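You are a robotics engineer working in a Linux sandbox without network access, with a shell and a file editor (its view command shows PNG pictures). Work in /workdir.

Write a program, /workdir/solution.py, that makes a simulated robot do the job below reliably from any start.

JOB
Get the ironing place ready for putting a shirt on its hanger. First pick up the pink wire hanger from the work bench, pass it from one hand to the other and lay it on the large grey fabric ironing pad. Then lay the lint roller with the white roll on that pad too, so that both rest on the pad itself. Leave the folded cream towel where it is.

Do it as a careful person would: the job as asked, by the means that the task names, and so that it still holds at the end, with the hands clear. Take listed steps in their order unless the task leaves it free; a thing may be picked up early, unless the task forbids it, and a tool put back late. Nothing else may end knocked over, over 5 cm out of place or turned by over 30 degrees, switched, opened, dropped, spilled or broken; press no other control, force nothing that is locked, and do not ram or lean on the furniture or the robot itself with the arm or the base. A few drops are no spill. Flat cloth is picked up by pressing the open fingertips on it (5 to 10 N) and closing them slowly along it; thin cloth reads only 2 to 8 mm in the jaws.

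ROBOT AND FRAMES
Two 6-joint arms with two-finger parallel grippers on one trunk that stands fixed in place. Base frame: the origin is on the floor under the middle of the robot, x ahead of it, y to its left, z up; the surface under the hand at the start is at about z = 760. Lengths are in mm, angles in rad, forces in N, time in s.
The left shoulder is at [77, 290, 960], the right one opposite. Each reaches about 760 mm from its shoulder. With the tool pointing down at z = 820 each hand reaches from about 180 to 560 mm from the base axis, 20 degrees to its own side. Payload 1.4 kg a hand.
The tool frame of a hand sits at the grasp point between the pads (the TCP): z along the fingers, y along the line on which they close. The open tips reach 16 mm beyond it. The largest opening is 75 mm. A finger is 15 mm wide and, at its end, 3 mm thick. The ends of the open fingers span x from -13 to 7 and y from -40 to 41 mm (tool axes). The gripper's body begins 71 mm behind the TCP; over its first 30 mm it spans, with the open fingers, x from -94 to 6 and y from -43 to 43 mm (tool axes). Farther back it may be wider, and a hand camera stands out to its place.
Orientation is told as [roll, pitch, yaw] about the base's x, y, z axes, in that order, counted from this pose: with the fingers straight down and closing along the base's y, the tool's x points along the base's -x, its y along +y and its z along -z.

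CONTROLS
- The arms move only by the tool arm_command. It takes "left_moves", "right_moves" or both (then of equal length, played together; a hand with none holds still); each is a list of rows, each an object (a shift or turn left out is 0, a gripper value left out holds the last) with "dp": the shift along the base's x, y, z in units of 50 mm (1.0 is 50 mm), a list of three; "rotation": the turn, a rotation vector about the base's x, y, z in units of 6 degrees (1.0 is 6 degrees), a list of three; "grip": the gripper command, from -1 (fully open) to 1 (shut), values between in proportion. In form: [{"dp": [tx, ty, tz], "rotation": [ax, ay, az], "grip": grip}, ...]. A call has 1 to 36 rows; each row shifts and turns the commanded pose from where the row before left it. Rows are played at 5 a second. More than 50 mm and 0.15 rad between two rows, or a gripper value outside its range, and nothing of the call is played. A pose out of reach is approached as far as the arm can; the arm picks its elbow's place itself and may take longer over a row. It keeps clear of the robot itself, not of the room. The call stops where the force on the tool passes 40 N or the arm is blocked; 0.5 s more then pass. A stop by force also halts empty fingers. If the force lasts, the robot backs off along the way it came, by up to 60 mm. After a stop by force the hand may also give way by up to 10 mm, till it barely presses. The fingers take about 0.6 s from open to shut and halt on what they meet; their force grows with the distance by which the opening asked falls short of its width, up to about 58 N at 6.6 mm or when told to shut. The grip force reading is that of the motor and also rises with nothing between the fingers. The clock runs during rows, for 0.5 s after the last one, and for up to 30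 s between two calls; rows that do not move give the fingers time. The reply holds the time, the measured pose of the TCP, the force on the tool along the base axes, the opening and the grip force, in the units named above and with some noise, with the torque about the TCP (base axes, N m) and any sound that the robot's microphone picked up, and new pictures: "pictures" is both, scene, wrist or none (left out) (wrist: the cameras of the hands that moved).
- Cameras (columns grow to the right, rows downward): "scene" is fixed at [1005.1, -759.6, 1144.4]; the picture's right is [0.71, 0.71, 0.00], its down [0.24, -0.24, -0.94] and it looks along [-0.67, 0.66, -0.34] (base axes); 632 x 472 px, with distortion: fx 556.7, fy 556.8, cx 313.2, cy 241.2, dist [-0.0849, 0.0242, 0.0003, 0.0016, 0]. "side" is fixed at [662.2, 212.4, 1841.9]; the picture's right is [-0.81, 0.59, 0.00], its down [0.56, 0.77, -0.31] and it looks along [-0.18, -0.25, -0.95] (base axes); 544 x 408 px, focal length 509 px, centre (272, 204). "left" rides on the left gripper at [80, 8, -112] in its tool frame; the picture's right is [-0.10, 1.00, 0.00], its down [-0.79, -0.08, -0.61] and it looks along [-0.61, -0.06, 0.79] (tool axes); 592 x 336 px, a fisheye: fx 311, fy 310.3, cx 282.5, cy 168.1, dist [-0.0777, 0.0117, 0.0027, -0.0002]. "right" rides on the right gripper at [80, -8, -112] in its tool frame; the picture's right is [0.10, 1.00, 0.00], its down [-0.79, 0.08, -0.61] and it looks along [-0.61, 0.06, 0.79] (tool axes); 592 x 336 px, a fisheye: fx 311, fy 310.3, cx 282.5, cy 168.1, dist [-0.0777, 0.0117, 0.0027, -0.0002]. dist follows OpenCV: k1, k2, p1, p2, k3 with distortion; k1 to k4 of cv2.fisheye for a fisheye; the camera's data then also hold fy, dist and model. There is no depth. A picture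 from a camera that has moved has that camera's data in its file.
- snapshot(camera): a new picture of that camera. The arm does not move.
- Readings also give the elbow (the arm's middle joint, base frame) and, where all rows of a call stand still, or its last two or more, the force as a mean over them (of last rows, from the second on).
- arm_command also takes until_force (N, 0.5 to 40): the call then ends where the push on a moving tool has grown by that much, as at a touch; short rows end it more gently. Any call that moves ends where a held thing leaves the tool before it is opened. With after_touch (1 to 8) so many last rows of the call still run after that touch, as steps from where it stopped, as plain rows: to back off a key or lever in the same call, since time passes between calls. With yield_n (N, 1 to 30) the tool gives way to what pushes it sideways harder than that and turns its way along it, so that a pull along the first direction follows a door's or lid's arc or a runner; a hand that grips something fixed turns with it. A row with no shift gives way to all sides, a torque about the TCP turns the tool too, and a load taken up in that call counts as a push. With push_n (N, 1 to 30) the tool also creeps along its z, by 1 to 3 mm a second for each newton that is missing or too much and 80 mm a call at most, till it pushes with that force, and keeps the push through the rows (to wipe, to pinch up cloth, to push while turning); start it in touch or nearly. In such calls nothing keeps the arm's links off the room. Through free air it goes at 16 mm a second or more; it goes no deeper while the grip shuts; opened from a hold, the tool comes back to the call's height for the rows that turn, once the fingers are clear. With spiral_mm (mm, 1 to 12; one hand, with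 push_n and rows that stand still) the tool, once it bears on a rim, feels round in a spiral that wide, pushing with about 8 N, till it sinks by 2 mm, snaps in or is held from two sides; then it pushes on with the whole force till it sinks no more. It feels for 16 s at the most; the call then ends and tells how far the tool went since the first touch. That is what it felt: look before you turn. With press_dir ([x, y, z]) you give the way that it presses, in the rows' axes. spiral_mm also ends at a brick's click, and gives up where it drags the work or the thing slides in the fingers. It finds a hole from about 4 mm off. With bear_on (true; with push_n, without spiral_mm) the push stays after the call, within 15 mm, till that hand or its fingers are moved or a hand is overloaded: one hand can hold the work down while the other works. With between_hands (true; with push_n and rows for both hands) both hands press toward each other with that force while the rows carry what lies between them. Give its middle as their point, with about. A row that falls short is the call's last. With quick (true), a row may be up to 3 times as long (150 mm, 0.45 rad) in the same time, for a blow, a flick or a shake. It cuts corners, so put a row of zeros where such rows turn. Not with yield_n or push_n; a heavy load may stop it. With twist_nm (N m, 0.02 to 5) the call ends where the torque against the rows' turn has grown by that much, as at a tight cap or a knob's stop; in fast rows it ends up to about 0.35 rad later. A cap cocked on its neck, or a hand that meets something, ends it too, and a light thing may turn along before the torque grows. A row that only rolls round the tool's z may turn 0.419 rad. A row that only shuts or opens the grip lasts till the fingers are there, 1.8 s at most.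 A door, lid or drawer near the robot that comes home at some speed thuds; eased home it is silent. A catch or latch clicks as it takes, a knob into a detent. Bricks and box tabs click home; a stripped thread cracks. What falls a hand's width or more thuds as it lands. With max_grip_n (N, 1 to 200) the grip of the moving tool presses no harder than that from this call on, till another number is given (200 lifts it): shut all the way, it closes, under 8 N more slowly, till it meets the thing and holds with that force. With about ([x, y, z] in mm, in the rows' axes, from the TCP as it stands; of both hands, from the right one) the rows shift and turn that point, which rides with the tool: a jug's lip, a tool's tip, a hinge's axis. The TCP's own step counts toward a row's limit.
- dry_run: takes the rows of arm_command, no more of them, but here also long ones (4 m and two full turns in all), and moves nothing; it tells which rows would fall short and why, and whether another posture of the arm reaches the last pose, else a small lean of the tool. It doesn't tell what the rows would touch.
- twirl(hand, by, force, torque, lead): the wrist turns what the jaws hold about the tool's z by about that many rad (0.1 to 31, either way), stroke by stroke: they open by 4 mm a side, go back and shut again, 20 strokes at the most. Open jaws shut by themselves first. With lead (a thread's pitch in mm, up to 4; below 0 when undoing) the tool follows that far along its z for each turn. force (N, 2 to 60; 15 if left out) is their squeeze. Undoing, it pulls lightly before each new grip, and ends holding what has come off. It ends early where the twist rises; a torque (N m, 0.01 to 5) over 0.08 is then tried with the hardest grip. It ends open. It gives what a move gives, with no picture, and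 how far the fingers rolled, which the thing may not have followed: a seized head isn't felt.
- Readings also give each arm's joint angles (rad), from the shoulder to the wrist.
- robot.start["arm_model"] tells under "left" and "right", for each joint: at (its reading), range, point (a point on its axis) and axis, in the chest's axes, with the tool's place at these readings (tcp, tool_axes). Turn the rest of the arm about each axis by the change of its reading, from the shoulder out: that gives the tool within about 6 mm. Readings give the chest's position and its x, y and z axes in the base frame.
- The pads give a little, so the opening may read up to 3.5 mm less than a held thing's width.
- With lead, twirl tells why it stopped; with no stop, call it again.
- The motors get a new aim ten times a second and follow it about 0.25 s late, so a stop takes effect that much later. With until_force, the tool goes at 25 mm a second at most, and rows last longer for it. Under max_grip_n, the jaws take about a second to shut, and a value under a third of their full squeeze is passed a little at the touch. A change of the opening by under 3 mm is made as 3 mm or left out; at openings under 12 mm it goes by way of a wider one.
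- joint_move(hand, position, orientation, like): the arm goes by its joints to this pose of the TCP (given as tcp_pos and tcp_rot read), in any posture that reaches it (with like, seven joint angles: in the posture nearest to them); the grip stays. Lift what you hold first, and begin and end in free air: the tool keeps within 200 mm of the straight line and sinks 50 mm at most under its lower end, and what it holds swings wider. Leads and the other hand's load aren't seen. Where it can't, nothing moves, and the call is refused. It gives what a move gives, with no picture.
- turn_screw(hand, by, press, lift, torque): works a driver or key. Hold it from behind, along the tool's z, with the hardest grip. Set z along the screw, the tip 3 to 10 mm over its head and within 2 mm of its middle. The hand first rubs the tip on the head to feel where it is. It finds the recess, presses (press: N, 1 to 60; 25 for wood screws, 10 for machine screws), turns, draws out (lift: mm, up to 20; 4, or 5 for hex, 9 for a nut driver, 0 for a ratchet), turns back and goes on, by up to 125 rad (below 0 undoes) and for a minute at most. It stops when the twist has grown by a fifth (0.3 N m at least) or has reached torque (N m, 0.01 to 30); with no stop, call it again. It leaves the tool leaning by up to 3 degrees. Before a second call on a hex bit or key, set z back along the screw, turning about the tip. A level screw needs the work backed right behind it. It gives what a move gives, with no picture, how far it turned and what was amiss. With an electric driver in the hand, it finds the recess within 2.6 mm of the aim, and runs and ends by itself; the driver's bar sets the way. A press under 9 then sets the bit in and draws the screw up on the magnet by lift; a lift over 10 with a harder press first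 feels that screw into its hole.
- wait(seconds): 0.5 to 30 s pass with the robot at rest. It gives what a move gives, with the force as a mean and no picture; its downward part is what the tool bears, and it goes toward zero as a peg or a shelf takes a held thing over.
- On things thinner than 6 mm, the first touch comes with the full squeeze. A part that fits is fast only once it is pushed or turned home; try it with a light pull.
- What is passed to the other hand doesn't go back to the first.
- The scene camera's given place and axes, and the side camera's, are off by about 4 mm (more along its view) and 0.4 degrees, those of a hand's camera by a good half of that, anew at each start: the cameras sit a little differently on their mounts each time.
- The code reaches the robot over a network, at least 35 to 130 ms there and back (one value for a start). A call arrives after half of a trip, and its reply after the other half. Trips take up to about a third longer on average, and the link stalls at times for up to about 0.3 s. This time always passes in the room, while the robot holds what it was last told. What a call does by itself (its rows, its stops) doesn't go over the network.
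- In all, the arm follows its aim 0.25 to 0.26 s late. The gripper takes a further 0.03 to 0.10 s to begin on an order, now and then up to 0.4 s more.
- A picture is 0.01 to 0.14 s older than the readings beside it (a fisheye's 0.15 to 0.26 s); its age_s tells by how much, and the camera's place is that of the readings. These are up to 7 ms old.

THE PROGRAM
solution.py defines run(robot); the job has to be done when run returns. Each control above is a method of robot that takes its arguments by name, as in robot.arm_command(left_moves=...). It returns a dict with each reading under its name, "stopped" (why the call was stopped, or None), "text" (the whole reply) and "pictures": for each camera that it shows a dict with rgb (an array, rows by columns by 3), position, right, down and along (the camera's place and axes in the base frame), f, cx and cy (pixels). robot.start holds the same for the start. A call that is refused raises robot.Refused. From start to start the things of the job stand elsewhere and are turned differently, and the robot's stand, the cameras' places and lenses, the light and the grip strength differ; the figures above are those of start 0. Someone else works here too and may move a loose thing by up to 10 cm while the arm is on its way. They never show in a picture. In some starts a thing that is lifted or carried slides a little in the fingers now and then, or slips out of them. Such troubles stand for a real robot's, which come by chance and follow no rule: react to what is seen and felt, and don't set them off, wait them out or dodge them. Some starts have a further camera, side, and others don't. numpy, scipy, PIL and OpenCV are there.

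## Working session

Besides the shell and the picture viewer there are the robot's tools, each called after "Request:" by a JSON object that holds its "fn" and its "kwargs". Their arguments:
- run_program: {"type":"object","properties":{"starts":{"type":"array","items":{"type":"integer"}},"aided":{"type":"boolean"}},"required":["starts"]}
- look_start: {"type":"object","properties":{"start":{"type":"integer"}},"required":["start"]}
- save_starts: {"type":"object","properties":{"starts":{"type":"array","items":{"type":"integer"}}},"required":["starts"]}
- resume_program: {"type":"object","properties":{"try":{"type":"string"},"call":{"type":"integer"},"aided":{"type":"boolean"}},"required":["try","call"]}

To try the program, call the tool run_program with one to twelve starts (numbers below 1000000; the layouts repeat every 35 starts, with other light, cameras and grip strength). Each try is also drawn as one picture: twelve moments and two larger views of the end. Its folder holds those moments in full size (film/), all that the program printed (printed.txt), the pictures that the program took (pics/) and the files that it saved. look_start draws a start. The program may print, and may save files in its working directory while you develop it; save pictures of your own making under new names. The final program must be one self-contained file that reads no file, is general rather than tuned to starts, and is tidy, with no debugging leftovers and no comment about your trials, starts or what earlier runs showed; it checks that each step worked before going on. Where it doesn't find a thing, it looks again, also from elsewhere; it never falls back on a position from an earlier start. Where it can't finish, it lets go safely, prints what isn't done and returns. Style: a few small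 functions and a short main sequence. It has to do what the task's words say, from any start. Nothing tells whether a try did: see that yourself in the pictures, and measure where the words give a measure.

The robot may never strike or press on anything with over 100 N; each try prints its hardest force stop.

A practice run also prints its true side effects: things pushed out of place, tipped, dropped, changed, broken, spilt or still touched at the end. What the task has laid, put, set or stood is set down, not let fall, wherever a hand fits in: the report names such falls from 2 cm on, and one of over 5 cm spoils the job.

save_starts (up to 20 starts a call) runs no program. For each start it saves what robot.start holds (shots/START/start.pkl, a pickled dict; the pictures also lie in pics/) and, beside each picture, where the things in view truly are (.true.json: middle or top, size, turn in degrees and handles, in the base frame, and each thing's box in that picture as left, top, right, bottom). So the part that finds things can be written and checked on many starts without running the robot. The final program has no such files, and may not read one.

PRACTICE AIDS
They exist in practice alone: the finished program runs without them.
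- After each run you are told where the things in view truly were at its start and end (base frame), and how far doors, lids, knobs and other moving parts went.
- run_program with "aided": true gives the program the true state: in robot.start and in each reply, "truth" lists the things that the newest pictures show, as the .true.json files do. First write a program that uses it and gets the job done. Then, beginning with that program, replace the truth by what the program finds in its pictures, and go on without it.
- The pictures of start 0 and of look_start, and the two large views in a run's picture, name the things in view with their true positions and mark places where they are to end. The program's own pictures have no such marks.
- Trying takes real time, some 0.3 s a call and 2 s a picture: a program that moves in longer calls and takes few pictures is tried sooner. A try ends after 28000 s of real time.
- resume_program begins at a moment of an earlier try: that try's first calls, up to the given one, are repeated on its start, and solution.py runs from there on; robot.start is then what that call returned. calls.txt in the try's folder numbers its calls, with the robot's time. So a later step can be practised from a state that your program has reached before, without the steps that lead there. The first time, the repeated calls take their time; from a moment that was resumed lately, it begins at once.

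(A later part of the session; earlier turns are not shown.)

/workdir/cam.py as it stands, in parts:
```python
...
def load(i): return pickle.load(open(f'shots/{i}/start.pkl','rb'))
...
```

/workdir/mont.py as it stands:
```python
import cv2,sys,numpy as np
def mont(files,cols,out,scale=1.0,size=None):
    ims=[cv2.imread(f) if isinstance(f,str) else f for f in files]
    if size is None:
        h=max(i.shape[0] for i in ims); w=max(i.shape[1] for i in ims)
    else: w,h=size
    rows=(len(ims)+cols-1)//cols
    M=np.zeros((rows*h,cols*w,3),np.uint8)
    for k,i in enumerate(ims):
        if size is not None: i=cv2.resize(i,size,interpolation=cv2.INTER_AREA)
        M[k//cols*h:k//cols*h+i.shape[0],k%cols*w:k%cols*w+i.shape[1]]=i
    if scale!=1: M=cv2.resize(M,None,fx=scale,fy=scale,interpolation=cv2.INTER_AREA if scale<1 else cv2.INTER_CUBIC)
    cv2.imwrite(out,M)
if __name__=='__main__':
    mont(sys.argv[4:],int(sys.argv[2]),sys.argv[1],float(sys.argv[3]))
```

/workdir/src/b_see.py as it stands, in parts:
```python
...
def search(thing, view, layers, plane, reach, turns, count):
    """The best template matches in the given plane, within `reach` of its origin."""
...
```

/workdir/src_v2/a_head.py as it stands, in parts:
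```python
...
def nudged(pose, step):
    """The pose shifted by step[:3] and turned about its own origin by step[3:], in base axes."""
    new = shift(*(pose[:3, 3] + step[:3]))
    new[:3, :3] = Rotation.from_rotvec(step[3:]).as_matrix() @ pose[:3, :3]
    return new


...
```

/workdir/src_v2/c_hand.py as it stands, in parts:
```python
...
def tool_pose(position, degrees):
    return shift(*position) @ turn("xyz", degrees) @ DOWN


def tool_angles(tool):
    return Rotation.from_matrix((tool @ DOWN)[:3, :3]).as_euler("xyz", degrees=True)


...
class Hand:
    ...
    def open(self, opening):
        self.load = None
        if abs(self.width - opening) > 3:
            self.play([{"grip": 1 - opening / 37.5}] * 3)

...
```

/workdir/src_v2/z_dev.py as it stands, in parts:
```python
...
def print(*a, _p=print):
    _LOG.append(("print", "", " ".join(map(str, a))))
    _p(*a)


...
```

Request:
{"fn": "run_program", "kwargs": {"starts": [108,110,123,127,129,130,139,140,146,155], "aided": true}}

```text
start 108: the program ran to its end; ended at 156 s after 116 calls; force stops 0; side effects: none; picture: runs/018_start108/film.png
truly, at the start (base frame, mm): wire hanger middle [484.0, -100.0, 818.0], turned 90.0 degrees; ironing pad middle [370.0, 330.0, 767.0], turned 90.0 degrees; lint roller middle [207.0, -111.0, 786.0], turned -81.0 degrees; iron cord middle [487.0, 571.0, 916.0]; folded hand towel middle [395.0, -91.0, 787.0], turned 90.0 degrees
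truly, at the end (base frame, mm): wire hanger middle [412.0, 389.0, 776.0], turned 124.0 degrees; ironing pad middle [370.0, 330.0, 767.0], turned 90.0 degrees; lint roller middle [290.0, 276.0, 800.0], turned -69.0 degrees; iron cord middle [487.0, 571.0, 916.0]; bench light switch rocker middle [180.0, 595.0, 1243.0], turned to 7.0 degrees (shut -7.0, open 7.0); folded hand towel middle [395.0, -91.0, 787.0], turned 90.0 degrees
truly, parts that move: bench light switch rocker turns from -7 (shut) to 7 (open) degrees: 7 at the start, 7 to 7 on the way, 7 at the end
Setback: something keeps the left hand from the roller.
Done.

start 110: the program ran to its end; ended at 114 s after 71 calls; force stops 0; side effects: none; picture: runs/018_start110/film.png
truly, at the start (base frame, mm): wire hanger middle [484.0, -200.0, 818.0], turned 90.0 degrees; ironing pad middle [370.0, 230.0, 767.0], turned 90.0 degrees; lint roller middle [221.0, -182.0, 786.0], turned 80.0 degrees; folded hand towel middle [395.0, -191.0, 787.0], turned 90.0 degrees; iron cord middle [487.0, 471.0, 916.0]
truly, at the end (base frame, mm): wire hanger middle [416.0, 275.0, 776.0], turned 123.0 degrees; ironing pad middle [370.0, 230.0, 767.0], turned 90.0 degrees; lint roller middle [303.0, 158.0, 800.0], turned 118.0 degrees; iron cord middle [487.0, 471.0, 916.0]; bench light switch rocker middle [180.0, 495.0, 1243.0], turned to 7.0 degrees (shut -7.0, open 7.0); folded hand towel middle [395.0, -191.0, 787.0], turned 90.0 degrees; iron plug middle [430.0, 498.0, 1300.0], turned 0.0 degrees
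truly, parts that move: bench light switch rocker turns from -7 (shut) to 7 (open) degrees: 7 at the start, 7 to 7 on the way, 7 at the end
Done.

start 123: the program ran to its end; ended at 342 s after 419 calls; force stops 0; side effects: none; picture: runs/018_start123/film.png
truly, at the start (base frame, mm): wire hanger middle [484.0, -250.0, 818.0], turned 90.0 degrees; ironing pad middle [370.0, 180.0, 767.0], turned 90.0 degrees; lint roller middle [207.0, -185.0, 786.0], turned 91.0 degrees; folded hand towel middle [395.0, -241.0, 787.0], turned 90.0 degrees; iron cord middle [487.0, 421.0, 916.0]
truly, at the end (base frame, mm): wire hanger middle [412.0, 232.0, 776.0], turned 124.0 degrees; ironing pad middle [370.0, 180.0, 767.0], turned 90.0 degrees; lint roller middle [306.0, 105.0, 800.0], turned 119.0 degrees; iron cord middle [487.0, 421.0, 916.0]; bench light switch rocker middle [180.0, 445.0, 1243.0], turned to 7.0 degrees (shut -7.0, open 7.0); folded hand towel middle [395.0, -241.0, 787.0], turned 90.0 degrees; iron plug middle [430.0, 448.0, 1300.0], turned 0.0 degrees
truly, parts that move: bench light switch rocker turns from -7 (shut) to 7 (open) degrees: 7 at the start, 7 to 7 on the way, 7 at the end
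Setback: the roller is out of reach.
Setback: the roller is out of reach.
Done.

start 127: the program ran to its end; ended at 144 s after 98 calls; force stops 0; side effects: none; picture: runs/018_start127/film.png
truly, at the start (base frame, mm): wire hanger middle [484.0, -250.0, 818.0], turned 90.0 degrees; ironing pad middle [370.0, 180.0, 767.0], turned 90.0 degrees; lint roller middle [235.0, -209.0, 786.0], turned 80.0 degrees; folded hand towel middle [395.0, -241.0, 787.0], turned 90.0 degrees; iron cord middle [487.0, 421.0, 916.0]; bench light switch rocker middle [180.0, 445.0, 1243.0], turned to 7.0 degrees (shut -7.0, open 7.0)
truly, at the end (base frame, mm): wire hanger middle [411.0, 222.0, 776.0], turned 123.0 degrees; ironing pad middle [370.0, 180.0, 767.0], turned 90.0 degrees; lint roller middle [303.0, 105.0, 800.0], turned 117.0 degrees; bench light switch rocker middle [180.0, 445.0, 1243.0], turned to 7.0 degrees (shut -7.0, open 7.0); iron cord middle [487.0, 421.0, 916.0]; folded hand towel middle [399.0, -241.0, 787.0], turned 93.0 degrees; iron plug middle [430.0, 448.0, 1300.0], turned 0.0 degrees
truly, parts that move: bench light switch rocker turns from -7 (shut) to 7 (open) degrees: 7 at the start, 7 to 7 on the way, 7 at the end
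Setback: the roller slipped out of the left hand.
Done.

start 129: the program ran to its end; ended at 121 s after 77 calls; force stops 0; side effects: none; picture: runs/018_start129/film.png
truly, at the start (base frame, mm): wire hanger middle [484.0, -200.0, 818.0], turned 90.0 degrees; ironing pad middle [370.0, 230.0, 767.0], turned 90.0 degrees; lint roller middle [213.0, -117.0, 786.0], turned 79.0 degrees; folded hand towel middle [395.0, -191.0, 787.0], turned 90.0 degrees; iron cord middle [487.0, 471.0, 916.0]; middle bench drawer middle [312.0, -270.0, 632.0], slid to 0.0 (shut 0.0, open 330.0)
truly, at the end (base frame, mm): wire hanger middle [416.0, 275.0, 776.0], turned 123.0 degrees; ironing pad middle [370.0, 230.0, 767.0], turned 90.0 degrees; lint roller middle [307.0, 157.0, 800.0], turned 118.0 degrees; iron cord middle [487.0, 471.0, 916.0]; bench light switch rocker middle [180.0, 495.0, 1243.0], turned to 7.0 degrees (shut -7.0, open 7.0); folded hand towel middle [395.0, -191.0, 787.0], turned 90.0 degrees; iron plug middle [430.0, 498.0, 1300.0], turned 0.0 degrees; middle bench drawer middle [312.0, -270.0, 632.0], slid to 0.0 (shut 0.0, open 330.0)
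truly, parts that move: middle bench drawer slides from 0 (shut) to 330 (open) mm: 0 at the start, 0 to 0 on the way, 0 at the end; bench light switch rocker turns from -7 (shut) to 7 (open) degrees: 7 at the start, 7 to 7 on the way, 7 at the end
Done.

start 130: the program ran to its end; ended at 113 s after 72 calls; force stops 0; side effects: none; picture: runs/018_start130/film.png
truly, at the start (base frame, mm): wire hanger middle [484.0, -150.0, 818.0], turned 90.0 degrees; ironing pad middle [370.0, 280.0, 767.0], turned 90.0 degrees; lint roller middle [221.0, -69.0, 786.0], turned -86.0 degrees; folded hand towel middle [395.0, -141.0, 787.0], turned 90.0 degrees; iron cord middle [487.0, 521.0, 916.0]
truly, at the end (base frame, mm): wire hanger middle [412.0, 334.0, 776.0], turned 124.0 degrees; ironing pad middle [370.0, 280.0, 767.0], turned 90.0 degrees; lint roller middle [285.0, 233.0, 800.0], turned -63.0 degrees; iron cord middle [487.0, 521.0, 916.0]; bench light switch rocker middle [180.0, 545.0, 1243.0], turned to 7.0 degrees (shut -7.0, open 7.0); folded hand towel middle [395.0, -141.0, 787.0], turned 90.0 degrees; iron plug middle [430.0, 548.0, 1300.0], turned 0.0 degrees
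truly, parts that move: bench light switch rocker turns from -7 (shut) to 7 (open) degrees: 7 at the start, 7 to 7 on the way, 7 at the end
Done.

start 139: the program ran to its end; ended at 121 s after 78 calls; force stops 0; side effects: none; picture: runs/018_start139/film.png
truly, at the start (base frame, mm): wire hanger middle [484.0, -250.0, 818.0], turned 90.0 degrees; ironing pad middle [370.0, 180.0, 767.0], turned 90.0 degrees; lint roller middle [224.0, -204.0, 786.0], turned 93.0 degrees; folded hand towel middle [395.0, -241.0, 787.0], turned 90.0 degrees; iron cord middle [487.0, 421.0, 916.0]
truly, at the end (base frame, mm): wire hanger middle [414.0, 225.0, 776.0], turned 124.0 degrees; ironing pad middle [370.0, 180.0, 767.0], turned 90.0 degrees; lint roller middle [305.0, 104.0, 800.0], turned 117.0 degrees; iron cord middle [487.0, 421.0, 916.0]; bench light switch rocker middle [180.0, 445.0, 1243.0], turned to 7.0 degrees (shut -7.0, open 7.0); folded hand towel middle [395.0, -241.0, 787.0], turned 90.0 degrees; iron plug middle [430.0, 448.0, 1300.0], turned 0.0 degrees
truly, parts that move: bench light switch rocker turns from -7 (shut) to 7 (open) degrees: 7 at the start, 7 to 7 on the way, 7 at the end
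Done.

start 140: the program ran to its end; ended at 116 s after 75 calls; force stops 0; side effects: none; picture: runs/018_start140/film.png
truly, at the start (base frame, mm): wire hanger middle [634.0, -200.0, 818.0], turned 90.0 degrees; ironing pad middle [520.0, 230.0, 767.0], turned 90.0 degrees; lint roller middle [401.0, -156.0, 786.0], turned 90.0 degrees; left bench drawer middle [462.0, 183.0, 632.0], slid to 0.0 (shut 0.0, open 330.0); iron cord middle [637.0, 471.0, 916.0]; bench light switch rocker middle [330.0, 495.0, 1243.0], turned to 7.0 degrees (shut -7.0, open 7.0); folded hand towel middle [545.0, -191.0, 787.0], turned 90.0 degrees
truly, at the end (base frame, mm): wire hanger middle [563.0, 274.0, 776.0], turned 123.0 degrees; ironing pad middle [520.0, 230.0, 767.0], turned 90.0 degrees; lint roller middle [452.0, 160.0, 800.0], turned 117.0 degrees; bench light switch rocker middle [330.0, 495.0, 1243.0], turned to 7.0 degrees (shut -7.0, open 7.0); door handle middle [-57.0, 532.0, 1000.0], turned to -0.0 degrees (shut 0.0, open 40.0); left bench drawer middle [462.0, 183.0, 632.0], slid to 0.0 (shut 0.0, open 330.0)
truly, parts that move: left bench drawer slides from 0 (shut) to 330 (open) mm: 0 at the start, 0 to 0 on the way, 0 at the end; bench light switch rocker turns from -7 (shut) to 7 (open) degrees: 7 at the start, 7 to 7 on the way, 7 at the end; middle bench drawer slides from 0 (shut) to 330 (open) mm: 0 at the start, 0 to 0 on the way, 0 at the end; right bench drawer slides from 0 (shut) to 330 (open) mm: 0 at the start, 0 to 0 on the way, 0 at the end; door handle turns from 0 (shut) to 40 (open) degrees: -0 at the start, -0 to -0 on the way, -0 at the end
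Done.

start 146: the program ran to its end; ended at 124 s after 76 calls; force stops 0; side effects: none; picture: runs/018_start146/film.png
truly, at the start (base frame, mm): wire hanger middle [634.0, -200.0, 818.0], turned 90.0 degrees; ironing pad middle [520.0, 230.0, 767.0], turned 90.0 degrees; lint roller middle [392.0, -125.0, 786.0], turned -94.0 degrees; left bench drawer middle [462.0, 183.0, 632.0], slid to 0.0 (shut 0.0, open 330.0); bench light switch rocker middle [330.0, 495.0, 1243.0], turned to 7.0 degrees (shut -7.0, open 7.0); iron cord middle [637.0, 471.0, 916.0]; folded hand towel middle [545.0, -191.0, 787.0], turned 90.0 degrees; middle bench drawer middle [462.0, -270.0, 632.0], slid to 0.0 (shut 0.0, open 330.0)
truly, at the end (base frame, mm): wire hanger middle [564.0, 271.0, 776.0], turned 123.0 degrees; ironing pad middle [520.0, 230.0, 767.0], turned 90.0 degrees; lint roller middle [461.0, 155.0, 800.0], turned -61.0 degrees; bench light switch rocker middle [330.0, 495.0, 1243.0], turned to 7.0 degrees (shut -7.0, open 7.0); door handle middle [-57.0, 532.0, 1000.0], turned to -0.0 degrees (shut 0.0, open 40.0); left bench drawer middle [462.0, 183.0, 632.0], slid to 0.0 (shut 0.0, open 330.0)
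truly, parts that move: left bench drawer slides from 0 (shut) to 330 (open) mm: 0 at the start, 0 to 0 on the way, 0 at the end; bench light switch rocker turns from -7 (shut) to 7 (open) degrees: 7 at the start, 7 to 7 on the way, 7 at the end; middle bench drawer slides from 0 (shut) to 330 (open) mm: 0 at the start, 0 to 0 on the way, 0 at the end; door handle turns from 0 (shut) to 40 (open) degrees: -0 at the start, -0 to -0 on the way, -0 at the end; right bench drawer slides from 0 (shut) to 330 (open) mm: 0 at the start, 0 to 0 on the way, 0 at the end
Done.

start 155: the program ran to its end; ended at 147 s after 95 calls; force stops 0; side effects: none; picture: runs/018_start155/film.png
truly, at the start (base frame, mm): wire hanger middle [634.0, -200.0, 818.0], turned 90.0 degrees; ironing pad middle [520.0, 230.0, 767.0], turned 90.0 degrees; lint roller middle [368.0, -180.0, 786.0], turned -106.0 degrees; left bench drawer middle [462.0, 183.0, 632.0], slid to 0.0 (shut 0.0, open 330.0); bench light switch rocker middle [330.0, 495.0, 1243.0], turned to 7.0 degrees (shut -7.0, open 7.0); folded hand towel middle [545.0, -191.0, 787.0], turned 90.0 degrees; middle bench drawer middle [462.0, -270.0, 632.0], slid to 0.0 (shut 0.0, open 330.0)
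truly, at the end (base frame, mm): wire hanger middle [565.0, 275.0, 776.0], turned 124.0 degrees; ironing pad middle [520.0, 230.0, 767.0], turned 90.0 degrees; lint roller middle [443.0, 168.0, 800.0], turned -62.0 degrees; bench light switch rocker middle [330.0, 495.0, 1243.0], turned to 7.0 degrees (shut -7.0, open 7.0); door handle middle [-57.0, 532.0, 1000.0], turned to -0.0 degrees (shut 0.0, open 40.0); left bench drawer middle [462.0, 183.0, 632.0], slid to 0.0 (shut 0.0, open 330.0)
truly, parts that move: left bench drawer slides from 0 (shut) to 330 (open) mm: 0 at the start, 0 to 0 on the way, 0 at the end; bench light switch rocker turns from -7 (shut) to 7 (open) degrees: 7 at the start, 7 to 7 on the way, 7 at the end; middle bench drawer slides from 0 (shut) to 330 (open) mm: 0 at the start, 0 to 0 on the way, 0 at the end; door handle turns from 0 (shut) to 40 (open) degrees: -0 at the start, -0 to -0 on the way, -0 at the end
Setback: the roller slipped out of the left hand.
Done.
```

```bash
cd /workdir && python3 sm.py 018 | cut -c1-420; python3 lg.py s 018_start123 45 420 | grep -v "dry " | cut -c1-170 | head -110
```

```text
018_start108  5:R(-163,o32,l15,r0) w3.6 22:L(30,o32,l15,r0) w3.6 48:L(-40,o72,l15,r20) 55:L(-40,o72,l30,r0) 67:>>something keeps the left hand from the roller. 74:L(-70,o72,l30,r-10) 87:L(35,o38,l15,r0) w23.9 dry24 tilt [] | LOW 1:pad@side 0.64/1.00 69:han@left 0.23/0.46 71:rol@side 0.59/1.00 103:rol@left 0.34/0.27 106:rol@left 0.42/0.28
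018_start110  4:R(-163,o32,l8,r0) w3.4 21:L(30,o32,l15,r0) w3.4 47:L(-70,o72,l15,r10) w50.9 dry9 tilt [] | LOW 59:rol@left 0.65/0.57
018_start123  6:R(-163,o32,l8,r0) w3.1 23:L(30,o32,l15,r0) w3.5 49:L(-42,o63,l22,r20) 179:>>the roller is out of reach. 185:L(-70,o72,l15,r20) 309:>>the roller is out of reach. 334:L(-42,o63,l22,r20) 393:L(-70,o72,l30,r10) w51.1 dry220 tilt [] | LOW 182:rol@side 0.60/1.00 310:han@left 0.36/0.32 312:rol@side 0.58/1.00 408:rol@left 0.63/0.66
018_start127  6:R(-75,o32,l15,r0) w3.1 24:L(163,o32,l8,r0) w3.5 50:L(-40,o72,l22,r0) w50.7 63:STOP[set_down:stopped in row 4 (left hand): the held thing left the tool; ] 63:>>the roller slip left hand. 69:L(-70,o72,l15,r0) 73:L(-40,o72,l15,r10) w50.7 dry16 tilt [] | LOW 65:han@left 0.48/0.36 85:rol@left 0.66/0.77
018_start129  4:R(-163,o32,l8,r0) w3.4 21:L(30,o32,l15,r0) w3.5 50:L(-40,o72,l15,r20) w51.0 dry9 tilt [] | LOW -
018_start130  4:R(-163,o32,l15,r0) w3.5 21:L(30,o32,l15,r0) w3.8 47:L(-40,o72,l15,r10) w51.1 dry9 tilt [] | LOW -
018_start139  6:R(-75,o32,l15,r0) w3.4 24:L(163,o32,l8,r0) w3.4 51:L(-40,o72,l22,r20) w51.1 dry11 tilt [] | LOW -
018_start140  4:R(-163,o32,l8,r-20) w3.6 21:L(30,o32,l15,r0) w3.6 48:L(-40,o72,l15,r-20) w51.1 dry9 tilt [] | LOW -
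018_start146  4:R(-163,o32,l8,r-10) w2.7 21:L(30,o32,l15,r0) w3.5 50:L(-40,o72,l22,r-20) w51.1 dry9 tilt [] | LOW 68:han@left 0.57/0.32
018_start155  4:R(-163,o32,l8,r-20) w3.0 23:L(30,o32,l15,r0) w3.4 50:L(-40,o72,l30,r-20) w50.9 64:STOP[set_down:stopped in row 11 (left hand): the held thing left the tool;] 64:>>the roller slip left hand. 69:L(-40,o72,l15,r0) w50.5 dry12 tilt [] | LOW 81:rol@left 0.70/0.44
45   find left hanger r45 0.99/0.63 [336 179 774 h35] d[1 3 -14 1 0 0] [412 232 776 y124 t90]
45   find left pad r45 1.00/0.55 [370 179 770 h1] d[1 -4 -1 1 0 0] [370 180 767 y90 t0]
46   find left hanger r45 0.99/0.63 [336 179 774 h35] d[0 0 0 0 0 0] [412 232 776 y124 t90]
46   find left pad r45 1.00/0.55 [370 179 770 h1] d[0 0 0 0 0 0] [370 180 767 y90 t0]
47   find side roller r560 0.95/1.00 [207 -185 787 h-180]  [207 -185 786 y91 t0]
48 75s pick_up/take/choose_grip/choose_grip/open/send l n3 [304 236 908|-3 -14 -54] F[0 -1 -2] w62.6 
49   GRIP hand=left along=-42 opening=63 short=3 lean=22 roll=20
50 79s pick_up/take/close_in/move/send l n16 [244 -103 881|-21 -21 -82] F[-2 4 0] w62.6 
51   close_in left roller r45 0.90/0.92 [201 -189 793 h-179] d[-6 -4 5 2 0 0] [207 -185 786 y91 t0]
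55 82s pick_up/take/choose_grip/choose_grip/open/send l n3 [244 -103 882|-21 -21 -82] F[0 0 0] w71.4 
59 84s pick_up/take/choose_grip/choose_grip/open/send l n3 [244 -103 882|-21 -21 -82] F[0 0 0] w62.6 
61 85s pick_up/take/choose_grip/choose_grip/open/send l n3 [244 -103 882|-21 -21 -82] F[0 0 -1] w71.4 
65 87s pick_up/take/choose_grip/choose_grip/open/send l n3 [244 -103 882|-21 -21 -82] F[0 -1 0] w62.6 
67 88s pick_up/take/choose_grip/choose_grip/open/send l n3 [244 -103 882|-21 -21 -82] F[1 -1 1] w71.4 
70 90s pick_up/take/choose_grip/choose_grip/open/send l n3 [244 -103 882|-21 -21 -82] F[0 0 0] w62.6 
72 92s pick_up/take/choose_grip/choose_grip/open/send l n3 [244 -103 882|-21 -21 -82] F[1 1 0] w71.4 
74 93s pick_up/take/choose_grip/choose_grip/open/send l n3 [244 -103 882|-21 -21 -82] F[0 -1 1] w62.6 
76 95s pick_up/take/choose_grip/choose_grip/open/send l n3 [244 -103 882|-21 -21 -82] F[1 -1 0] w71.4 
79 96s pick_up/take/choose_grip/choose_grip/open/send l n3 [244 -103 882|-21 -21 -82] F[0 0 0] w62.6 
84 98s pick_up/take/choose_grip/choose_grip/open/send l n3 [244 -103 882|-21 -21 -82] F[0 0 0] w71.4 
86 100s pick_up/take/choose_grip/choose_grip/open/send l n3 [244 -103 882|-21 -21 -82] F[1 0 0] w62.6 
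88 102s pick_up/take/choose_grip/choose_grip/open/send r n3 [242 -469 996|-1 -1 45] F[0 1 -1] w63.3 
90 103s pick_up/take/choose_grip/choose_grip/open/send l n3 [244 -103 882|-21 -21 -82] F[0 0 0] w71.4 
93 105s pick_up/take/choose_grip/choose_grip/open/send r n3 [242 -469 996|-1 -1 45] F[0 1 0] w38.1 
96 106s pick_up/take/choose_grip/choose_grip/open/send r n3 [242 -469 996|-1 -1 45] F[1 0 0] w48.3 
99 108s pick_up/take/choose_grip/choose_grip/open/send r n3 [242 -469 996|-1 -1 45] F[0 0 0] w72.4 
101 110s pick_up/take/choose_grip/choose_grip/open/send r n3 [242 -469 996|-1 -1 45] F[-1 1 -1] w48.3 
103 111s pick_up/take/choose_grip/choose_grip/open/send r n3 [242 -469 996|-1 -1 45] F[-1 -1 0] w63.3 
105 113s pick_up/take/choose_grip/choose_grip/open/send r n3 [242 -469 996|-1 -1 45] F[0 1 0] w38.1 
108 114s pick_up/take/choose_grip/choose_grip/open/send r n3 [242 -469 996|-1 -1 45] F[0 0 0] w72.4 
110 116s pick_up/take/choose_grip/choose_grip/open/send r n3 [242 -469 996|-1 -1 45] F[1 0 0] w63.3 
112 118s pick_up/take/choose_grip/choose_grip/open/send r n3 [242 -469 996|-1 -1 45] F[1 0 0] w72.4 
115 119s pick_up/take/choose_grip/choose_grip/open/send r n3 [242 -469 996|-1 -1 45] F[0 0 0] w40.2 
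122 121s pick_up/take/choose_grip/choose_grip/open/send r n3 [242 -469 996|-1 -1 45] F[0 0 0] w48.3 
127 123s pick_up/take/choose_grip/choose_grip/open/send r n3 [242 -469 996|-1 -1 45] F[2 1 1] w40.2 
129 125s pick_up/take/choose_grip/choose_grip/open/send l n3 [244 -103 881|-21 -21 -82] F[0 0 0] w62.6 
133 127s pick_up/take/choose_grip/choose_grip/open/send r n3 [242 -469 996|-1 -1 45] F[0 1 0] w72.4 
135 128s pick_up/take/choose_grip/choose_grip/open/send l n3 [244 -103 881|-21 -21 -82] F[0 0 0] w71.4 
137 130s pick_up/take/choose_grip/choose_grip/open/send r n3 [242 -469 996|-1 0 45] F[0 0 0] w63.3 
141 131s pick_up/take/choose_grip/choose_grip/open/send r n3 [242 -469 996|-1 -1 45] F[0 1 0] w40.2 
143 133s pick_up/take/choose_grip/choose_grip/open/send r n3 [242 -469 996|-1 -1 45] F[0 1 -1] w72.4 
148 135s pick_up/take/choose_grip/choose_grip/open/send l n3 [244 -103 881|-21 -21 -82] F[-1 0 0] w62.6 
150 136s pick_up/take/choose_grip/choose_grip/open/send r n3 [242 -469 996|-1 0 45] F[1 1 -1] w63.3 
152 138s pick_up/take/choose_grip/choose_grip/open/send r n3 [242 -469 996|-1 0 45] F[0 0 0] w38.1 
154 140s pick_up/take/choose_grip/choose_grip/open/send r n3 [242 -469 996|-1 0 45] F[1 0 0] w72.4 
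156 141s pick_up/take/choose_grip/choose_grip/open/send r n3 [242 -469 996|-1 0 45] F[0 1 0] w48.3 
158 143s pick_up/take/choose_grip/choose_grip/open/send r n3 [242 -469 996|-1 0 45] F[0 0 0] w72.4 
160 144s pick_up/take/choose_grip/choose_grip/open/send l n3 [244 -103 881|-21 -21 -82] F[-1 0 0] w71.4 
162 146s pick_up/take/choose_grip/choose_grip/open/send l n3 [244 -103 881|-21 -21 -82] F[0 -1 1] w62.6 
164 147s pick_up/take/choose_grip/choose_grip/open/send r n3 [242 -469 996|-1 0 45] F[0 1 0] w48.3 
166 148s pick_up/take/choose_grip/choose_grip/open/send r n3 [242 -469 996|-1 -1 45] F[0 0 0] w40.2 
169 150s pick_up/take/choose_grip/choose_grip/open/send l n3 [244 -103 881|-21 -21 -82] F[0 0 0] w71.4 
172 152s pick_up/take/choose_grip/choose_grip/open/send l n3 [244 -103 881|-21 -21 -82] F[1 0 0] w62.6 
174 153s pick_up/take/choose_grip/choose_grip/open/send r n3 [242 -469 996|-1 -1 45] F[0 0 0] w48.3 
176 155s pick_up/take/choose_grip/choose_grip/open/send r n3 [242 -469 996|-1 -1 45] F[-1 0 0] w40.2 
178 156s pick_up/take/choose_grip/choose_grip/open/send l n3 [244 -103 881|-21 -21 -82] F[0 0 -1] w39.5 
179   >> Setback: the roller is out of reach.
180   find left hanger r45 0.00/0.00 [329 137 773 h35] d[-7 -42 0 0 0 0] [412 232 776 y124 t90]
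180   find left hanger r140 0.00/0.00 [182 115 772 h-5] d[-155 -64 -1 0 0 -40] [412 232 776 y124 t90]
180   find left hanger r560 0.97/0.31 [446 -425 780 h-115]  [412 232 776 y124 t90]
181   find side hanger r45 0.99/1.00 [337 180 773 h33] d[1 1 0 0 0 -1] [412 232 776 y124 t90]
181   find side pad r45 0.96/1.00 [371 178 772 h-0] d[1 -1 2 0 0 -1] [370 180 767 y90 t0]
182   find side roller r45 0.60/1.00 [208 -184 793 h180] d[7 5 0 0 0 -1] [207 -185 786 y91 t0]
182   find side roller r140 0.60/1.00 [208 -183 794 h180] d[8 6 1 -1 0 -1] [207 -185 786 y91 t0]
182   find side roller r560 0.60/1.00 [207 -186 787 h-180]  [207 -185 786 y91 t0]
183   find scene roller r45 0.88/1.00 [211 -198 791 h-179] d[11 -9 -2 -1 0 1] [207 -185 786 y91 t0]
184 166s pick_up/take/choose_grip/choose_grip/open/send l n3 [244 -103 881|-21 -21 -82] F[0 0 1] w71.4 
185   GRIP hand=left along=-70 opening=72 short=3 lean=15 roll=20
186 167s pick_up/take/close_in/move/send l n4 [241 -102 887|-21 -14 -83] F[-5 6 0] w71.4 
187   close_in left roller r45 0.86/1.00 [200 -190 791 h-179] d[-11 8 0 1 0 0] [207 -185 786 y91 t0]
196 170s pick_up/take/choose_grip/choose_grip/open/send r n3 [242 -469 996|-1 -1 45] F[0 0 0] w48.3 
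199 172s pick_up/take/choose_grip/choose_grip/open/send r n3 [242 -469 996|-1 -1 45] F[0 0 0] w38.1 
202 173s pick_up/take/choose_grip/choose_grip/open/send r n3 [242 -469 996|-1 -1 45] F[0 1 0] w48.3 
204 175s pick_up/take/choose_grip/choose_grip/open/send r n3 [242 -469 996|-1 -1 45] F[-1 0 -1] w38.1 
210 177s pick_up/take/choose_grip/choose_grip/open/send l n3 [241 -102 887|-21 -14 -84] F[-3 6 -1] w62.6 
214 179s pick_up/take/choose_grip/choose_grip/open/send r n3 [242 -469 996|-1 -1 45] F[-1 0 0] w48.3 
217 180s pick_up/take/choose_grip/choose_grip/open/send r n3 [242 -469 996|-1 -1 45] F[0 1 0] w38.1 
219 183s pick_up/take/choose_grip/choose_grip/open/send l n3 [242 -102 888|-21 -14 -83] F[0 0 0] w71.4 
222 184s pick_up/take/choose_grip/choose_grip/open/send r n3 [242 -469 996|-1 -1 45] F[0 0 0] w48.3 
227 186s pick_up/take/choose_grip/choose_grip/open/send r n3 [242 -469 996|-1 -1 45] F[1 0 -1] w40.2 
231 188s pick_up/take/choose_grip/choose_grip/open/send l n3 [242 -102 888|-21 -14 -83] F[0 0 -1] w62.6 
233 189s pick_up/take/choose_grip/choose_grip/open/send r n3 [242 -469 996|-1 -1 45] F[-1 0 0] w72.4 
235 191s pick_up/take/choose_grip/choose_grip/open/send l n3 [242 -102 888|-21 -14 -83] F[0 0 0] w71.4 
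240 193s pick_up/take/choose_grip/choose_grip/open/send r n3 [242 -469 996|-1 -1 45] F[0 -1 0] w38.1 
242 194s pick_up/take/choose_grip/choose_grip/open/send r n3 [242 -469 996|-1 -1 45] F[0 1 0] w48.3 
244 196s pick_up/take/choose_grip/choose_grip/open/send r n3 [242 -469 996|-1 -1 45] F[0 0 1] w40.2 
247 197s pick_up/take/choose_grip/choose_grip/open/send r n3 [242 -469 996|-1 -1 45] F[0 0 0] w72.4 
249 199s pick_up/take/choose_grip/choose_grip/open/send r n3 [241 -469 996|-1 -1 45] F[0 1 0] w48.3 
253 201s pick_up/take/choose_grip/choose_grip/open/send r n3 [242 -469 996|-1 -1 45] F[0 0 -1] w40.2 
255 202s pick_up/take/choose_grip/choose_grip/open/send l n3 [242 -102 888|-21 -14 -83] F[0 0 0] w62.6 
258 204s pick_up/take/choose_grip/choose_grip/open/send r n3 [242 -469 996|-1 -1 45] F[0 1 0] w48.3 
260 205s pick_up/take/choose_grip/choose_grip/open/send l n3 [242 -102 888|-21 -14 -83] F[0 -1 0] w71.4 
262 207s pick_up/take/choose_grip/choose_grip/open/send r n3 [242 -469 996|-1 -1 45] F[-1 0 0] w40.2 
264 208s pick_up/take/choose_grip/choose_grip/open/send r n3 [242 -469 996|-1 -1 45] F[1 0 -1] w72.4 
268 210s pick_up/take/choose_grip/choose_grip/open/send r n3 [242 -469 996|-1 -1 45] F[1 0 -1] w63.3 
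270 212s pick_up/take/choose_grip/choose_grip/open/send r n3 [242 -469 996|-1 0 45] F[0 1 0] w72.4 
272 213s pick_up/take/choose_grip/choose_grip/open/send l n3 [242 -102 888|-21 -14 -83] F[0 0 0] w62.6 
275 215s pick_up/take/choose_grip/choose_grip/open/send r n3 [242 -469 996|-1 0 45] F[0 0 0] w63.3 
277 216s pick_up/take/choose_grip/choose_grip/open/send r n3 [242 -469 995|-1 0 45] F[0 1 0] w48.3 
279 218s pick_up/take/choose_grip/choose_grip/open/send l n3 [242 -102 888|-21 -14 -83] F[0 0 0] w71.4 
281 220s pick_up/take/choose_grip/choose_grip/open/send l n3 [242 -102 888|-21 -14 -83] F[1 1 0] w39.5 
283 221s pick_up/take/choose_grip/choose_grip/open/send r n3 [241 -469 995|-1 0 45] F[-1 0 0] w72.4 
285 223s pick_up/take/choose_grip/choose_grip/open/send l n3 [242 -102 888|-21 -14 -83] F[0 0 0] w71.4 
287 224s pick_up/take/choose_grip/choose_grip/open/send r n3 [241 -469 995|-1 0 45] F[0 0 1] w63.3 
289 226s pick_up/take/choose_grip/choose_grip/open/send r n3 [241 -469 995|-1 0 45] F[0 0 0] w40.2 
291 228s pick_up/take/choose_grip/choose_grip/open/send r n3 [242 -469 995|-1 0 45] F[0 0 0] w72.4 
293 230s pick_up/take/choose_grip/choose_grip/open/send l n3 [242 -102 888|-21 -14 -83] F[1 1 0] w62.6 
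296 231s pick_up/take/choose_grip/choose_grip/open/send l n3 [242 -102 888|-21 -14 -83] F[0 0 0] w71.4 
302 233s pick_up/take/choose_grip/choose_grip/open/send l n3 [242 -102 888|-21 -14 -83] F[0 1 0] w62.6 
304 235s pick_up/take/choose_grip/choose_grip/open/send l n3 [242 -102 888|-21 -14 -83] F[0 0 1] w71.4 
```

```bash
cd /workdir && cat > t19.py <<'EOF'
# list dry runs: pick pose (second waypoint) and the verdict
from lg import *
import re
r,lo,hi=sys.argv[1],int(sys.argv[2]),int(sys.argv[3])
L=pickle.load(open(f'runs/{r}/log.pkl','rb'))
read=dict(L[0][2]); n=0
for e in L[1:]:
    if e[0] in('arm_command','dry_run','snapshot'): n+=1
    if e[0]=='arm_command': read.update(e[2])
    if e[0]=='dry_run' and lo<=n<=hi:
        k=list(e[3])[0]; side=k.split('_')[0]
        p=tool_pose(read[side+'_tcp_pos'],np.degrees(read[side+'_tcp_rot'])); P=[]
        for row in e[3][k]:
            p=nudged(p,np.r_[np.array(row['dp'])*50,np.radians(np.array(row['rotation'])*6)]); P.append(p)
        i=int(np.argmin([q[2,3] for q in P[:max(1,len(P)-4)]]))
        t=e[2]['text']; m=re.search(r'short: (row [\d, ]+) \(row \d+: (.*?); short by ([\d.]+) mm and ([\d.]+)',t)
        print(n,side[0],'w%.0f'%read[side+'_width'],'pick row',i+1,'of',len(P),np.round(P[i][:3,3]).astype(int),np.round(tool_angles(P[i])).astype(int),m.groups() if m else 'OK')
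EOF
python3 t19.py 018_start123 48 100 | cut -c1-170; python3 lg.py s 018_start123 330 420 | grep -v "dry \|choose_grip/open" | cut -c1-170
```

```text
49 l w63 pick row 3 of 8 [ 208 -142  789] [-21 -21 -82] OK
52 l w63 pick row 1 of 1 [ 201 -146  796] [-21 -21 -82] ('row 1', "the arm would meet the robot's body", '9.0', '0.0')
53 l w63 pick row 2 of 7 [ 201 -146  796] [-21 -14 -84] ('row 2, 3', "the arm would meet the robot's body", '8.0', '0.0')
54 l w63 pick row 2 of 7 [ 201 -146  796] [-21 -21 -82] ('row 2, 3', "the arm would meet the robot's body", '11.0', '0.0')
56 l w71 pick row 2 of 7 [ 201 -148  796] [-21 -21 -82] ('row 2, 3', "the arm would meet the robot's body", '24.0', '0.0')
57 l w71 pick row 2 of 7 [ 201 -148  796] [-21 -14 -84] ('row 2, 3', "the arm would meet the robot's body", '24.0', '0.0')
58 l w71 pick row 2 of 7 [ 201 -118  797] [-21 -14 -84] ('row 2, 3', "the arm would meet the robot's body", '25.0', '0.0')
60 l w63 pick row 2 of 7 [ 201 -145  796] [-23 -28 -78] ('row 2, 3', "the arm would meet the robot's body", '11.0', '0.0')
62 l w71 pick row 2 of 7 [ 201 -147  796] [-23 -28 -78] ('row 2, 3', "the arm would meet the robot's body", '28.0', '0.0')
63 l w71 pick row 2 of 7 [ 201 -118  797] [-21 -21 -82] ('row 2, 3', "the arm would meet the robot's body", '26.0', '0.0')
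64 l w71 pick row 2 of 7 [ 201 -119  797] [-20  -8 -87] ('row 2, 3', "the arm would meet the robot's body", '23.0', '0.0')
66 l w63 pick row 2 of 7 [ 201 -147  796] [-20  -8 -87] ('row 1, 2, 3', 'joint 4 at its end (1 is at the shoulder)', '3.0', '0.017')
68 l w71 pick row 2 of 7 [ 201 -149  796] [-20  -8 -87] ('row 1, 2, 3', 'joint 4 at its end (1 is at the shoulder)', '4.0', '0.035')
69 l w71 pick row 2 of 7 [ 201 -117  796] [-23 -28 -78] ('row 2, 3', "the arm would meet the robot's body", '28.0', '0.0')
71 l w63 pick row 2 of 7 [ 200 -147  792] [-10 -15 -87] ('row 2, 3', "the arm would meet the robot's body", '39.0', '0.0')
73 l w71 pick row 2 of 7 [ 200 -149  792] [-10 -15 -87] ('row 2, 3', "the arm would meet the robot's body", '52.0', '0.0')
75 l w63 pick row 2 of 7 [ 200 -147  792] [-11 -22 -85] ('row 2, 3', "the arm would meet the robot's body", '44.0', '0.0')
77 l w71 pick row 2 of 7 [ 200 -149  792] [-11 -22 -85] ('row 2, 3', "the arm would meet the robot's body", '55.0', '0.0')
78 l w71 pick row 2 of 7 [ 200 -119  793] [-10 -15 -87] ('row 2, 3', "the arm would meet the robot's body", '53.0', '0.0')
80 l w63 pick row 2 of 7 [ 200 -148  793] [-12 -29 -84] ('row 2, 3', "the arm would meet the robot's body", '51.0', '0.0')
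81 r w40 pick row 3 of 8 [ 201 -224  792] [ 21 -21  83] ('row 5, 6, 7, 8', 'the arm would meet the other arm', '139.0', '0.192')
82 r w40 pick row 3 of 8 [ 201 -224  792] [ 23 -28  79] ('row 5, 6, 7, 8', 'the arm would meet the other arm', '105.0', '0.157')
83 r w40 pick row 3 of 8 [ 201 -224  792] [ 21 -14  85] ('row 5, 6, 7, 8', 'the arm would meet the other arm', '165.0', '0.227')
85 l w71 pick row 2 of 7 [ 200 -150  793] [-12 -29 -84] ('row 2, 3', "the arm would meet the robot's body", '59.0', '0.0')
87 l w63 pick row 2 of 7 [ 200 -147  792] [-10  -8 -88] ('row 2, 3', "the arm would meet the robot's body", '37.0', '0.0')
89 r w63 pick row 3 of 8 [ 201 -149  796] [ 23 -28  79] ('row 3, 4, 5, 6, 7, 8', 'the arm would meet the other arm', '37.0', '0.0')
91 l w71 pick row 2 of 7 [ 200 -119  793] [-11 -22 -85] ('row 2, 3', "the arm would meet the robot's body", '55.0', '0.0')
92 l w71 pick row 2 of 7 [ 200 -119  793] [-10  -8 -88] ('row 2, 3', "the arm would meet the robot's body", '50.0', '0.0')
94 r w38 pick row 3 of 8 [ 201 -224  790] [ 10 -15  88] ('row 3, 5, 6, 7, 8', 'the arm would meet the other arm', '14.0', '0.0')
95 r w38 pick row 3 of 8 [ 201 -223  790] [ 11 -22  87] ('row 5, 6, 7, 8', 'the arm would meet the other arm', '135.0', '0.209')
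97 r w48 pick row 3 of 8 [ 201 -224  792] [ 21 -21  83] ('row 5, 6, 7, 8', 'the arm would meet the other arm', '139.0', '0.192')
98 r w48 pick row 3 of 8 [ 201 -224  792] [ 23 -28  79] ('row 5, 6, 7, 8', 'the arm would meet the other arm', '106.0', '0.157')
100 r w72 pick row 3 of 8 [ 201 -151  796] [ 23 -28  79] ('row 3, 4, 5, 6, 7, 8', 'the arm would meet the other arm', '36.0', '0.0')
334   GRIP hand=left along=-42 opening=63 short=3 lean=22 roll=20
335 256s pick_up/take/close_in/move/send l n4 [242 -114 871|-21 -19 -82] F[3 -5 0] w62.6 
336   close_in left roller r45 0.93/1.00 [231 -269 792 h-178] d[19 -71 1 0 0 1] [236 -262 786 y92 t0]
393   GRIP hand=left along=-70 opening=72 short=-1 lean=30 roll=10
394 300s pick_up/take/withdraw/send l n5 [252 -103 894|-21 -19 -81] F[-1 0 -3] w71.4 
395 302s pick_up/take/close_in/move/send l n5 [242 -150 880|-12 -30 -82] F[4 -3 -1] w71.4 
396   close_in left roller r45 0.92/1.00 [229 -272 794 h-178] d[-2 -3 2 0 0 0] [236 -262 786 y92 t0]
398 304s pick_up/take/close_in/move/send l n4 [232 -169 850|-11 -30 -82] F[-3 5 1] w71.4 
399 305s pick_up/take/close_in/move/send l n3 [235 -174 845|-11 -30 -82] F[-2 5 0] w71.4 
400   close_in left roller r45 0.83/1.00 [227 -272 793 h-178] d[-1 0 -1 0 0 0] [236 -262 786 y92 t0]
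402 308s pick_up/take/grasp/straddle/move/send l n3 [232 -174 838|-11 -29 -82] F[-1 6 1] w71.4 
403 310s pick_up/take/grasp/straddle/send l n6 [228 -189 814|-12 -29 -82] F[-2 5 1] w71.4 
404 312s pick_up/take/grasp/straddle/send l n6 [224 -204 792|-12 -30 -81] F[-2 9 1] w71.4 
405 314s pick_up/take/grasp/shut/send l n4 [224 -204 792|-12 -30 -81] F[0 1 2] w51.1 
406 315s pick_up/move/send l n6 [224 -198 851|-12 -28 -81] F[0 -1 -4] w51.1 
407 317s pick_up/move/send l n3 [225 -203 872|-12 -29 -81] F[0 1 -4] w51.1 
408   pick_up left roller r0 0.63/0.66 [228 -271 872 h-177] d[0 0 0 0 0 0] [233 -263 863 y92 t1]
409 321s set_down/move/send l n11 [247 13 884|-11 -29 -67] F[3 -4 -1] w51.1 
410 323s set_down/move/send l n9 [272 171 850|-11 -29 -57] F[4 -2 -2] w51.1 
411   set_down left roller r0 0.77/0.66 [297 112 846 h-154] d[-7 1 -5 4 2 -1] [303 112 851 y117 t1]
411   set_down left hanger r45 0.98/0.47 [333 177 775 h35] d[-4 -3 2 0 0 1] [412 232 776 y124 t90]
412 327s set_down/move/send l n4 [271 164 828|-12 -33 -54] F[-1 0 2] w51.1 
413 329s set_down/creep/send l n10 [272 162 801|-12 -34 -54] F[-2 0 5] w51.1 
414 331s set_down/creep/send l n5 [272 162 800|-12 -34 -54] F[0 1 4] w51.1 
415 333s set_down/open/send l n3 [272 162 801|-12 -34 -54] F[0 0 -1] w72.1 
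416 335s set_down/withdraw/send l n8 [246 201 913|-13 -34 -54] F[0 -1 -2] w72.1 
417   find left roller r45 0.91/0.90 [303 106 800 h-150] d[4 2 -1 1 1 2] [306 105 800 y119 t0]
417   find left hanger r45 0.99/0.58 [333 179 776 h35] d[0 2 1 0 0 0] [412 232 776 y124 t90]
417   find left pad r45 0.94/0.48 [367 179 772 h1] d[-3 1 -1 0 0 1] [370 180 767 y90 t0]
418 339s withdraw/send l n5 [240 220 960|-13 -34 -54] F[0 0 -2] w72.1 
419 342s move/send l n11 [231 277 994|1 -1 -90] F[1 1 1] w72.1 
419   >> Done.
```

```bash
cd /workdir && python3 lg.py s 018_start108 46 116 | grep -v "choose_grip/open" | cut -c1-175
```

```text
46   find side roller r560 0.92/1.00 [208 -107 800 h9]  [207 -111 786 y-81 t0]
48   GRIP hand=left along=-40 opening=72 short=3 lean=15 roll=20
49 78s pick_up/take/close_in/move/send l n23 [250 -111 899|-20 -15 -76] F[-4 7 -1] w71.5 
50   close_in left roller r45 0.85/0.71 [200 -116 795 h10] d[-8 -8 -5 2 0 1] [207 -111 786 y-81 t0]
52 80s pick_up/take/close_in/move/send l n5 [225 -138 856|-21 -14 -74] F[1 0 2] w71.5 
53   close_in left roller r45 0.89/1.00 [230 -200 791 h10] d[29 -84 -4 -1 0 0] [236 -196 786 y-82 t0]
54 82s pick_up/take/close_in/move/send l n4 [231 -120 872|-21 -12 -74] F[0 -1 -2] w71.5 
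55   GRIP hand=left along=-40 opening=72 short=-5 lean=30 roll=0
56 84s pick_up/take/withdraw/send l n5 [240 -112 899|-21 -12 -74] F[0 0 -2] w71.5 
57 86s pick_up/take/close_in/move/send l n7 [231 -191 879|0 -30 -80] F[3 -6 0] w71.5 
58   close_in left roller r45 0.91/0.74 [227 -205 793 h11] d[-2 -6 2 -1 0 0] [236 -196 786 y-82 t0]
60 88s pick_up/take/close_in/move/send l n4 [230 -216 850|0 -31 -79] F[0 3 1] w71.5 
61 89s pick_up/take/close_in/move/send l n3 [230 -219 843|1 -30 -80] F[-1 6 1] w71.5 
62   close_in left roller r45 0.80/0.74 [226 -206 792 h11] d[-1 0 -1 0 0 0] [236 -196 786 y-82 t0]
64 91s pick_up/take/grasp/straddle/move/send l n3 [229 -220 836|0 -30 -79] F[-1 4 0] w71.5 
65 93s pick_up/take/grasp/straddle/send l n6 [230 -228 819|0 -30 -79] F[-2 7 0] w71.5 SHORT left hand out of reach, approached as far as the arm can: row 3 (row 3: the arm wou
66 94s pick_up/take/grasp/straddle/send l n7 [230 -228 819|0 -30 -79] F[-3 5 0] w71.5 SHORT left hand out of reach, approached as far as the arm can: row 1 (row 1: the arm wou
67 94s pick_up/take/grasp/straddle/creep/send l n5 [230 -229 819|0 -30 -79] F[-2 5 0] w71.5 SHORT left hand out of reach, approached as far as the arm can: row 1 (row 1: the a
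67   >> Setback: something keeps the left hand from the roller.
68 96s send l n7 [222 -194 880|0 -29 -79] F[1 -4 -1] w71.5 
69   find left hanger r45 0.00/0.00 [327 298 772 h37] d[-6 -42 0 0 0 0] [412 389 776 y124 t90]
69   find left hanger r140 0.00/0.00 [289 127 771 h-3] d[-44 -213 -1 -1 0 -40] [412 389 776 y124 t90]
69   find left hanger r560 0.23/0.46 [641 -269 815 h57]  [412 389 776 y124 t90]
70   find side hanger r45 1.00/1.00 [338 341 776 h34] d[5 1 4 -1 -2 -3] [412 389 776 y124 t90]
70   find side pad r45 0.90/1.00 [372 333 772 h0] d[6 -2 5 -1 -1 -3] [370 330 767 y90 t0]
71   find side roller r45 0.49/1.00 [227 -194 791 h14] d[1 11 -1 0 0 3] [236 -196 786 y-82 t0]
71   find side roller r140 0.59/1.00 [178 -178 791 h23] d[-48 28 -1 0 0 12] [236 -196 786 y-82 t0]
71   find side roller r560 0.49/1.00 [238 128 784 h-63]  [236 -196 786 y-82 t0]
72   find scene roller r45 0.78/1.00 [237 -201 793 h9] d[11 4 2 0 0 -2] [236 -196 786 y-82 t0]
73   dry left hand would fall short: row 3 (row 3: the arm is stretched; short by 11.0 mm and 0.0 rad; another posture of the arm reaches t
74   GRIP hand=left along=-70 opening=72 short=-1 lean=30 roll=-10
75 108s pick_up/take/close_in/move/send l n5 [225 -220 888|11 -30 -87] F[-1 6 -1] w71.5 
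76   close_in left roller r45 0.90/0.63 [225 -205 793 h11] d[-11 -3 0 0 0 2] [236 -196 786 y-82 t0]
77   dry left hand would fall short: row 1 (row 1: the arm would meet the robot's body; short by 44.0 mm and 0.017 rad; another posture of 
78   dry left hand would fall short: row 3 (row 3: the arm is stretched; short by 27.0 mm and 0.0 rad; another posture of the arm reaches t
79   dry left hand would fall short: row 1, 2, 3, 4 (row 1: the arm can't take that pose from this posture; short by 3.0 mm and 0.035 rad; 
80   dry left hand would fall short: row 3 (row 3: the arm is stretched; short by 41.0 mm and 0.0 rad; another posture of the arm reaches t
82   dry right hand would fall short: row 3, 4, 5, 6, 7, 8, 9 (row 3: the arm would meet the other arm; short by 98.0 mm and 0.0 rad; no cl
83   dry right hand would fall short: row 2, 3, 4, 5, 6, 7, 8, 9 (row 2: the arm would meet the other arm; short by 35.0 mm and 0.157 rad; 
84   dry left hand would fall short: row 1, 2, 3, 4 (row 1: the arm can't take that pose from this posture; short by 15.0 mm and 0.157 rad;
85   dry left hand would fall short: row 1, 2, 3, 4 (row 1: the arm can't take that pose from this posture; short by 6.0 mm and 0.087 rad; 
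87   GRIP hand=left along=35 opening=38 short=-4 lean=15 roll=0
88 114s pick_up/take/close_in/move/send l n6 [214 -146 876|0 -14 -80] F[0 1 -1] w37.7 
89   close_in left roller r45 0.86/0.66 [233 -200 793 h11] d[8 5 0 0 0 0] [236 -196 786 y-82 t0]
91 116s pick_up/take/close_in/move/send l n4 [224 -155 861|0 -16 -78] F[-1 1 2] w37.7 
92 117s pick_up/take/close_in/move/send l n3 [222 -151 845|0 -15 -78] F[-2 2 1] w37.7 
93   close_in left roller r45 0.87/0.72 [233 -202 790 h11] d[0 -3 -3 0 0 0] [236 -196 786 y-82 t0]
95 119s pick_up/take/grasp/straddle/move/send l n3 [223 -151 835|0 -14 -79] F[-3 5 0] w37.7 
96 120s pick_up/take/grasp/straddle/move/send l n3 [225 -158 841|0 -15 -79] F[0 0 0] w37.7 
97 122s pick_up/take/grasp/straddle/send l n6 [226 -163 813|0 -15 -79] F[1 1 1] w37.7 
98 123s pick_up/take/grasp/straddle/send l n6 [225 -160 803|0 -14 -79] F[2 -4 -1] w37.7 stopped in row 2 (left hand): the force on the tool changed by as much
99 125s pick_up/take/grasp/straddle/creep/send l n5 [227 -166 798|0 -14 -79] F[-2 7 0] w37.7 
100 126s pick_up/take/grasp/straddle/creep/send l n5 [227 -169 786|0 -14 -79] F[-2 6 1] w37.7 
101 128s pick_up/take/grasp/shut/send l n4 [228 -171 785|0 -15 -79] F[-1 3 1] w23.9 
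102 130s pick_up/move/send l n6 [226 -163 847|0 -12 -79] F[0 0 -3] w23.9 
103   pick_up left roller r0 0.34/0.27 [231 -194 852 h11] d[0 0 0 0 0 0] [235 -190 846 y-83 t2]
104 134s set_down/move/send l n14 [257 118 858|0 -14 -73] F[2 -2 -1] w23.9 
105 137s set_down/move/send l n10 [280 312 844|0 -15 -69] F[-2 -1 -2] w23.9 
106   set_down left roller r0 0.42/0.28 [291 282 850 h21] d[0 0 0 0 0 0] [291 281 852 y-73 t2]
106   set_down left hanger r45 0.99/0.51 [329 340 773 h37] d[-9 -2 -3 1 2 3] [412 389 776 y124 t90]
107 140s set_down/move/send l n4 [279 305 820|-1 -12 -65] F[0 1 1] w23.9 
108 142s set_down/move/send l n3 [275 307 814|-2 -12 -65] F[-2 0 0] w23.9 
109 144s set_down/creep/send l n10 [276 307 799|-2 -12 -65] F[0 -1 2] w23.9 
110 146s set_down/creep/send l n5 [276 307 793|-2 -12 -65] F[0 0 3] w23.9 
111 147s set_down/creep/send l n5 [277 306 792|-2 -12 -65] F[-2 0 4] w23.9 
112 148s set_down/open/send l n3 [279 306 792|-1 -13 -65] F[-1 0 3] w37.9 
113 151s set_down/withdraw/send l n9 [265 333 914|-2 -12 -65] F[0 -1 -1] w37.9 
114   find left roller r45 0.85/0.77 [287 278 799 h24] d[-3 1 2 0 0 -1] [290 276 800 y-69 t0]
114   find left hanger r45 0.99/0.62 [329 342 773 h37] d[0 2 0 0 0 0] [412 389 776 y124 t90]
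114   find left pad r45 0.90/0.46 [362 337 768 h3] d[-10 4 -4 1 1 3] [370 330 767 y90 t0]
115 154s withdraw/send l n5 [264 344 958|-2 -12 -65] F[1 -1 -2] w37.9 
116 156s move/send l n7 [232 278 992|0 -1 -90] F[0 0 -2] w37.9 
116   >> Done.
```

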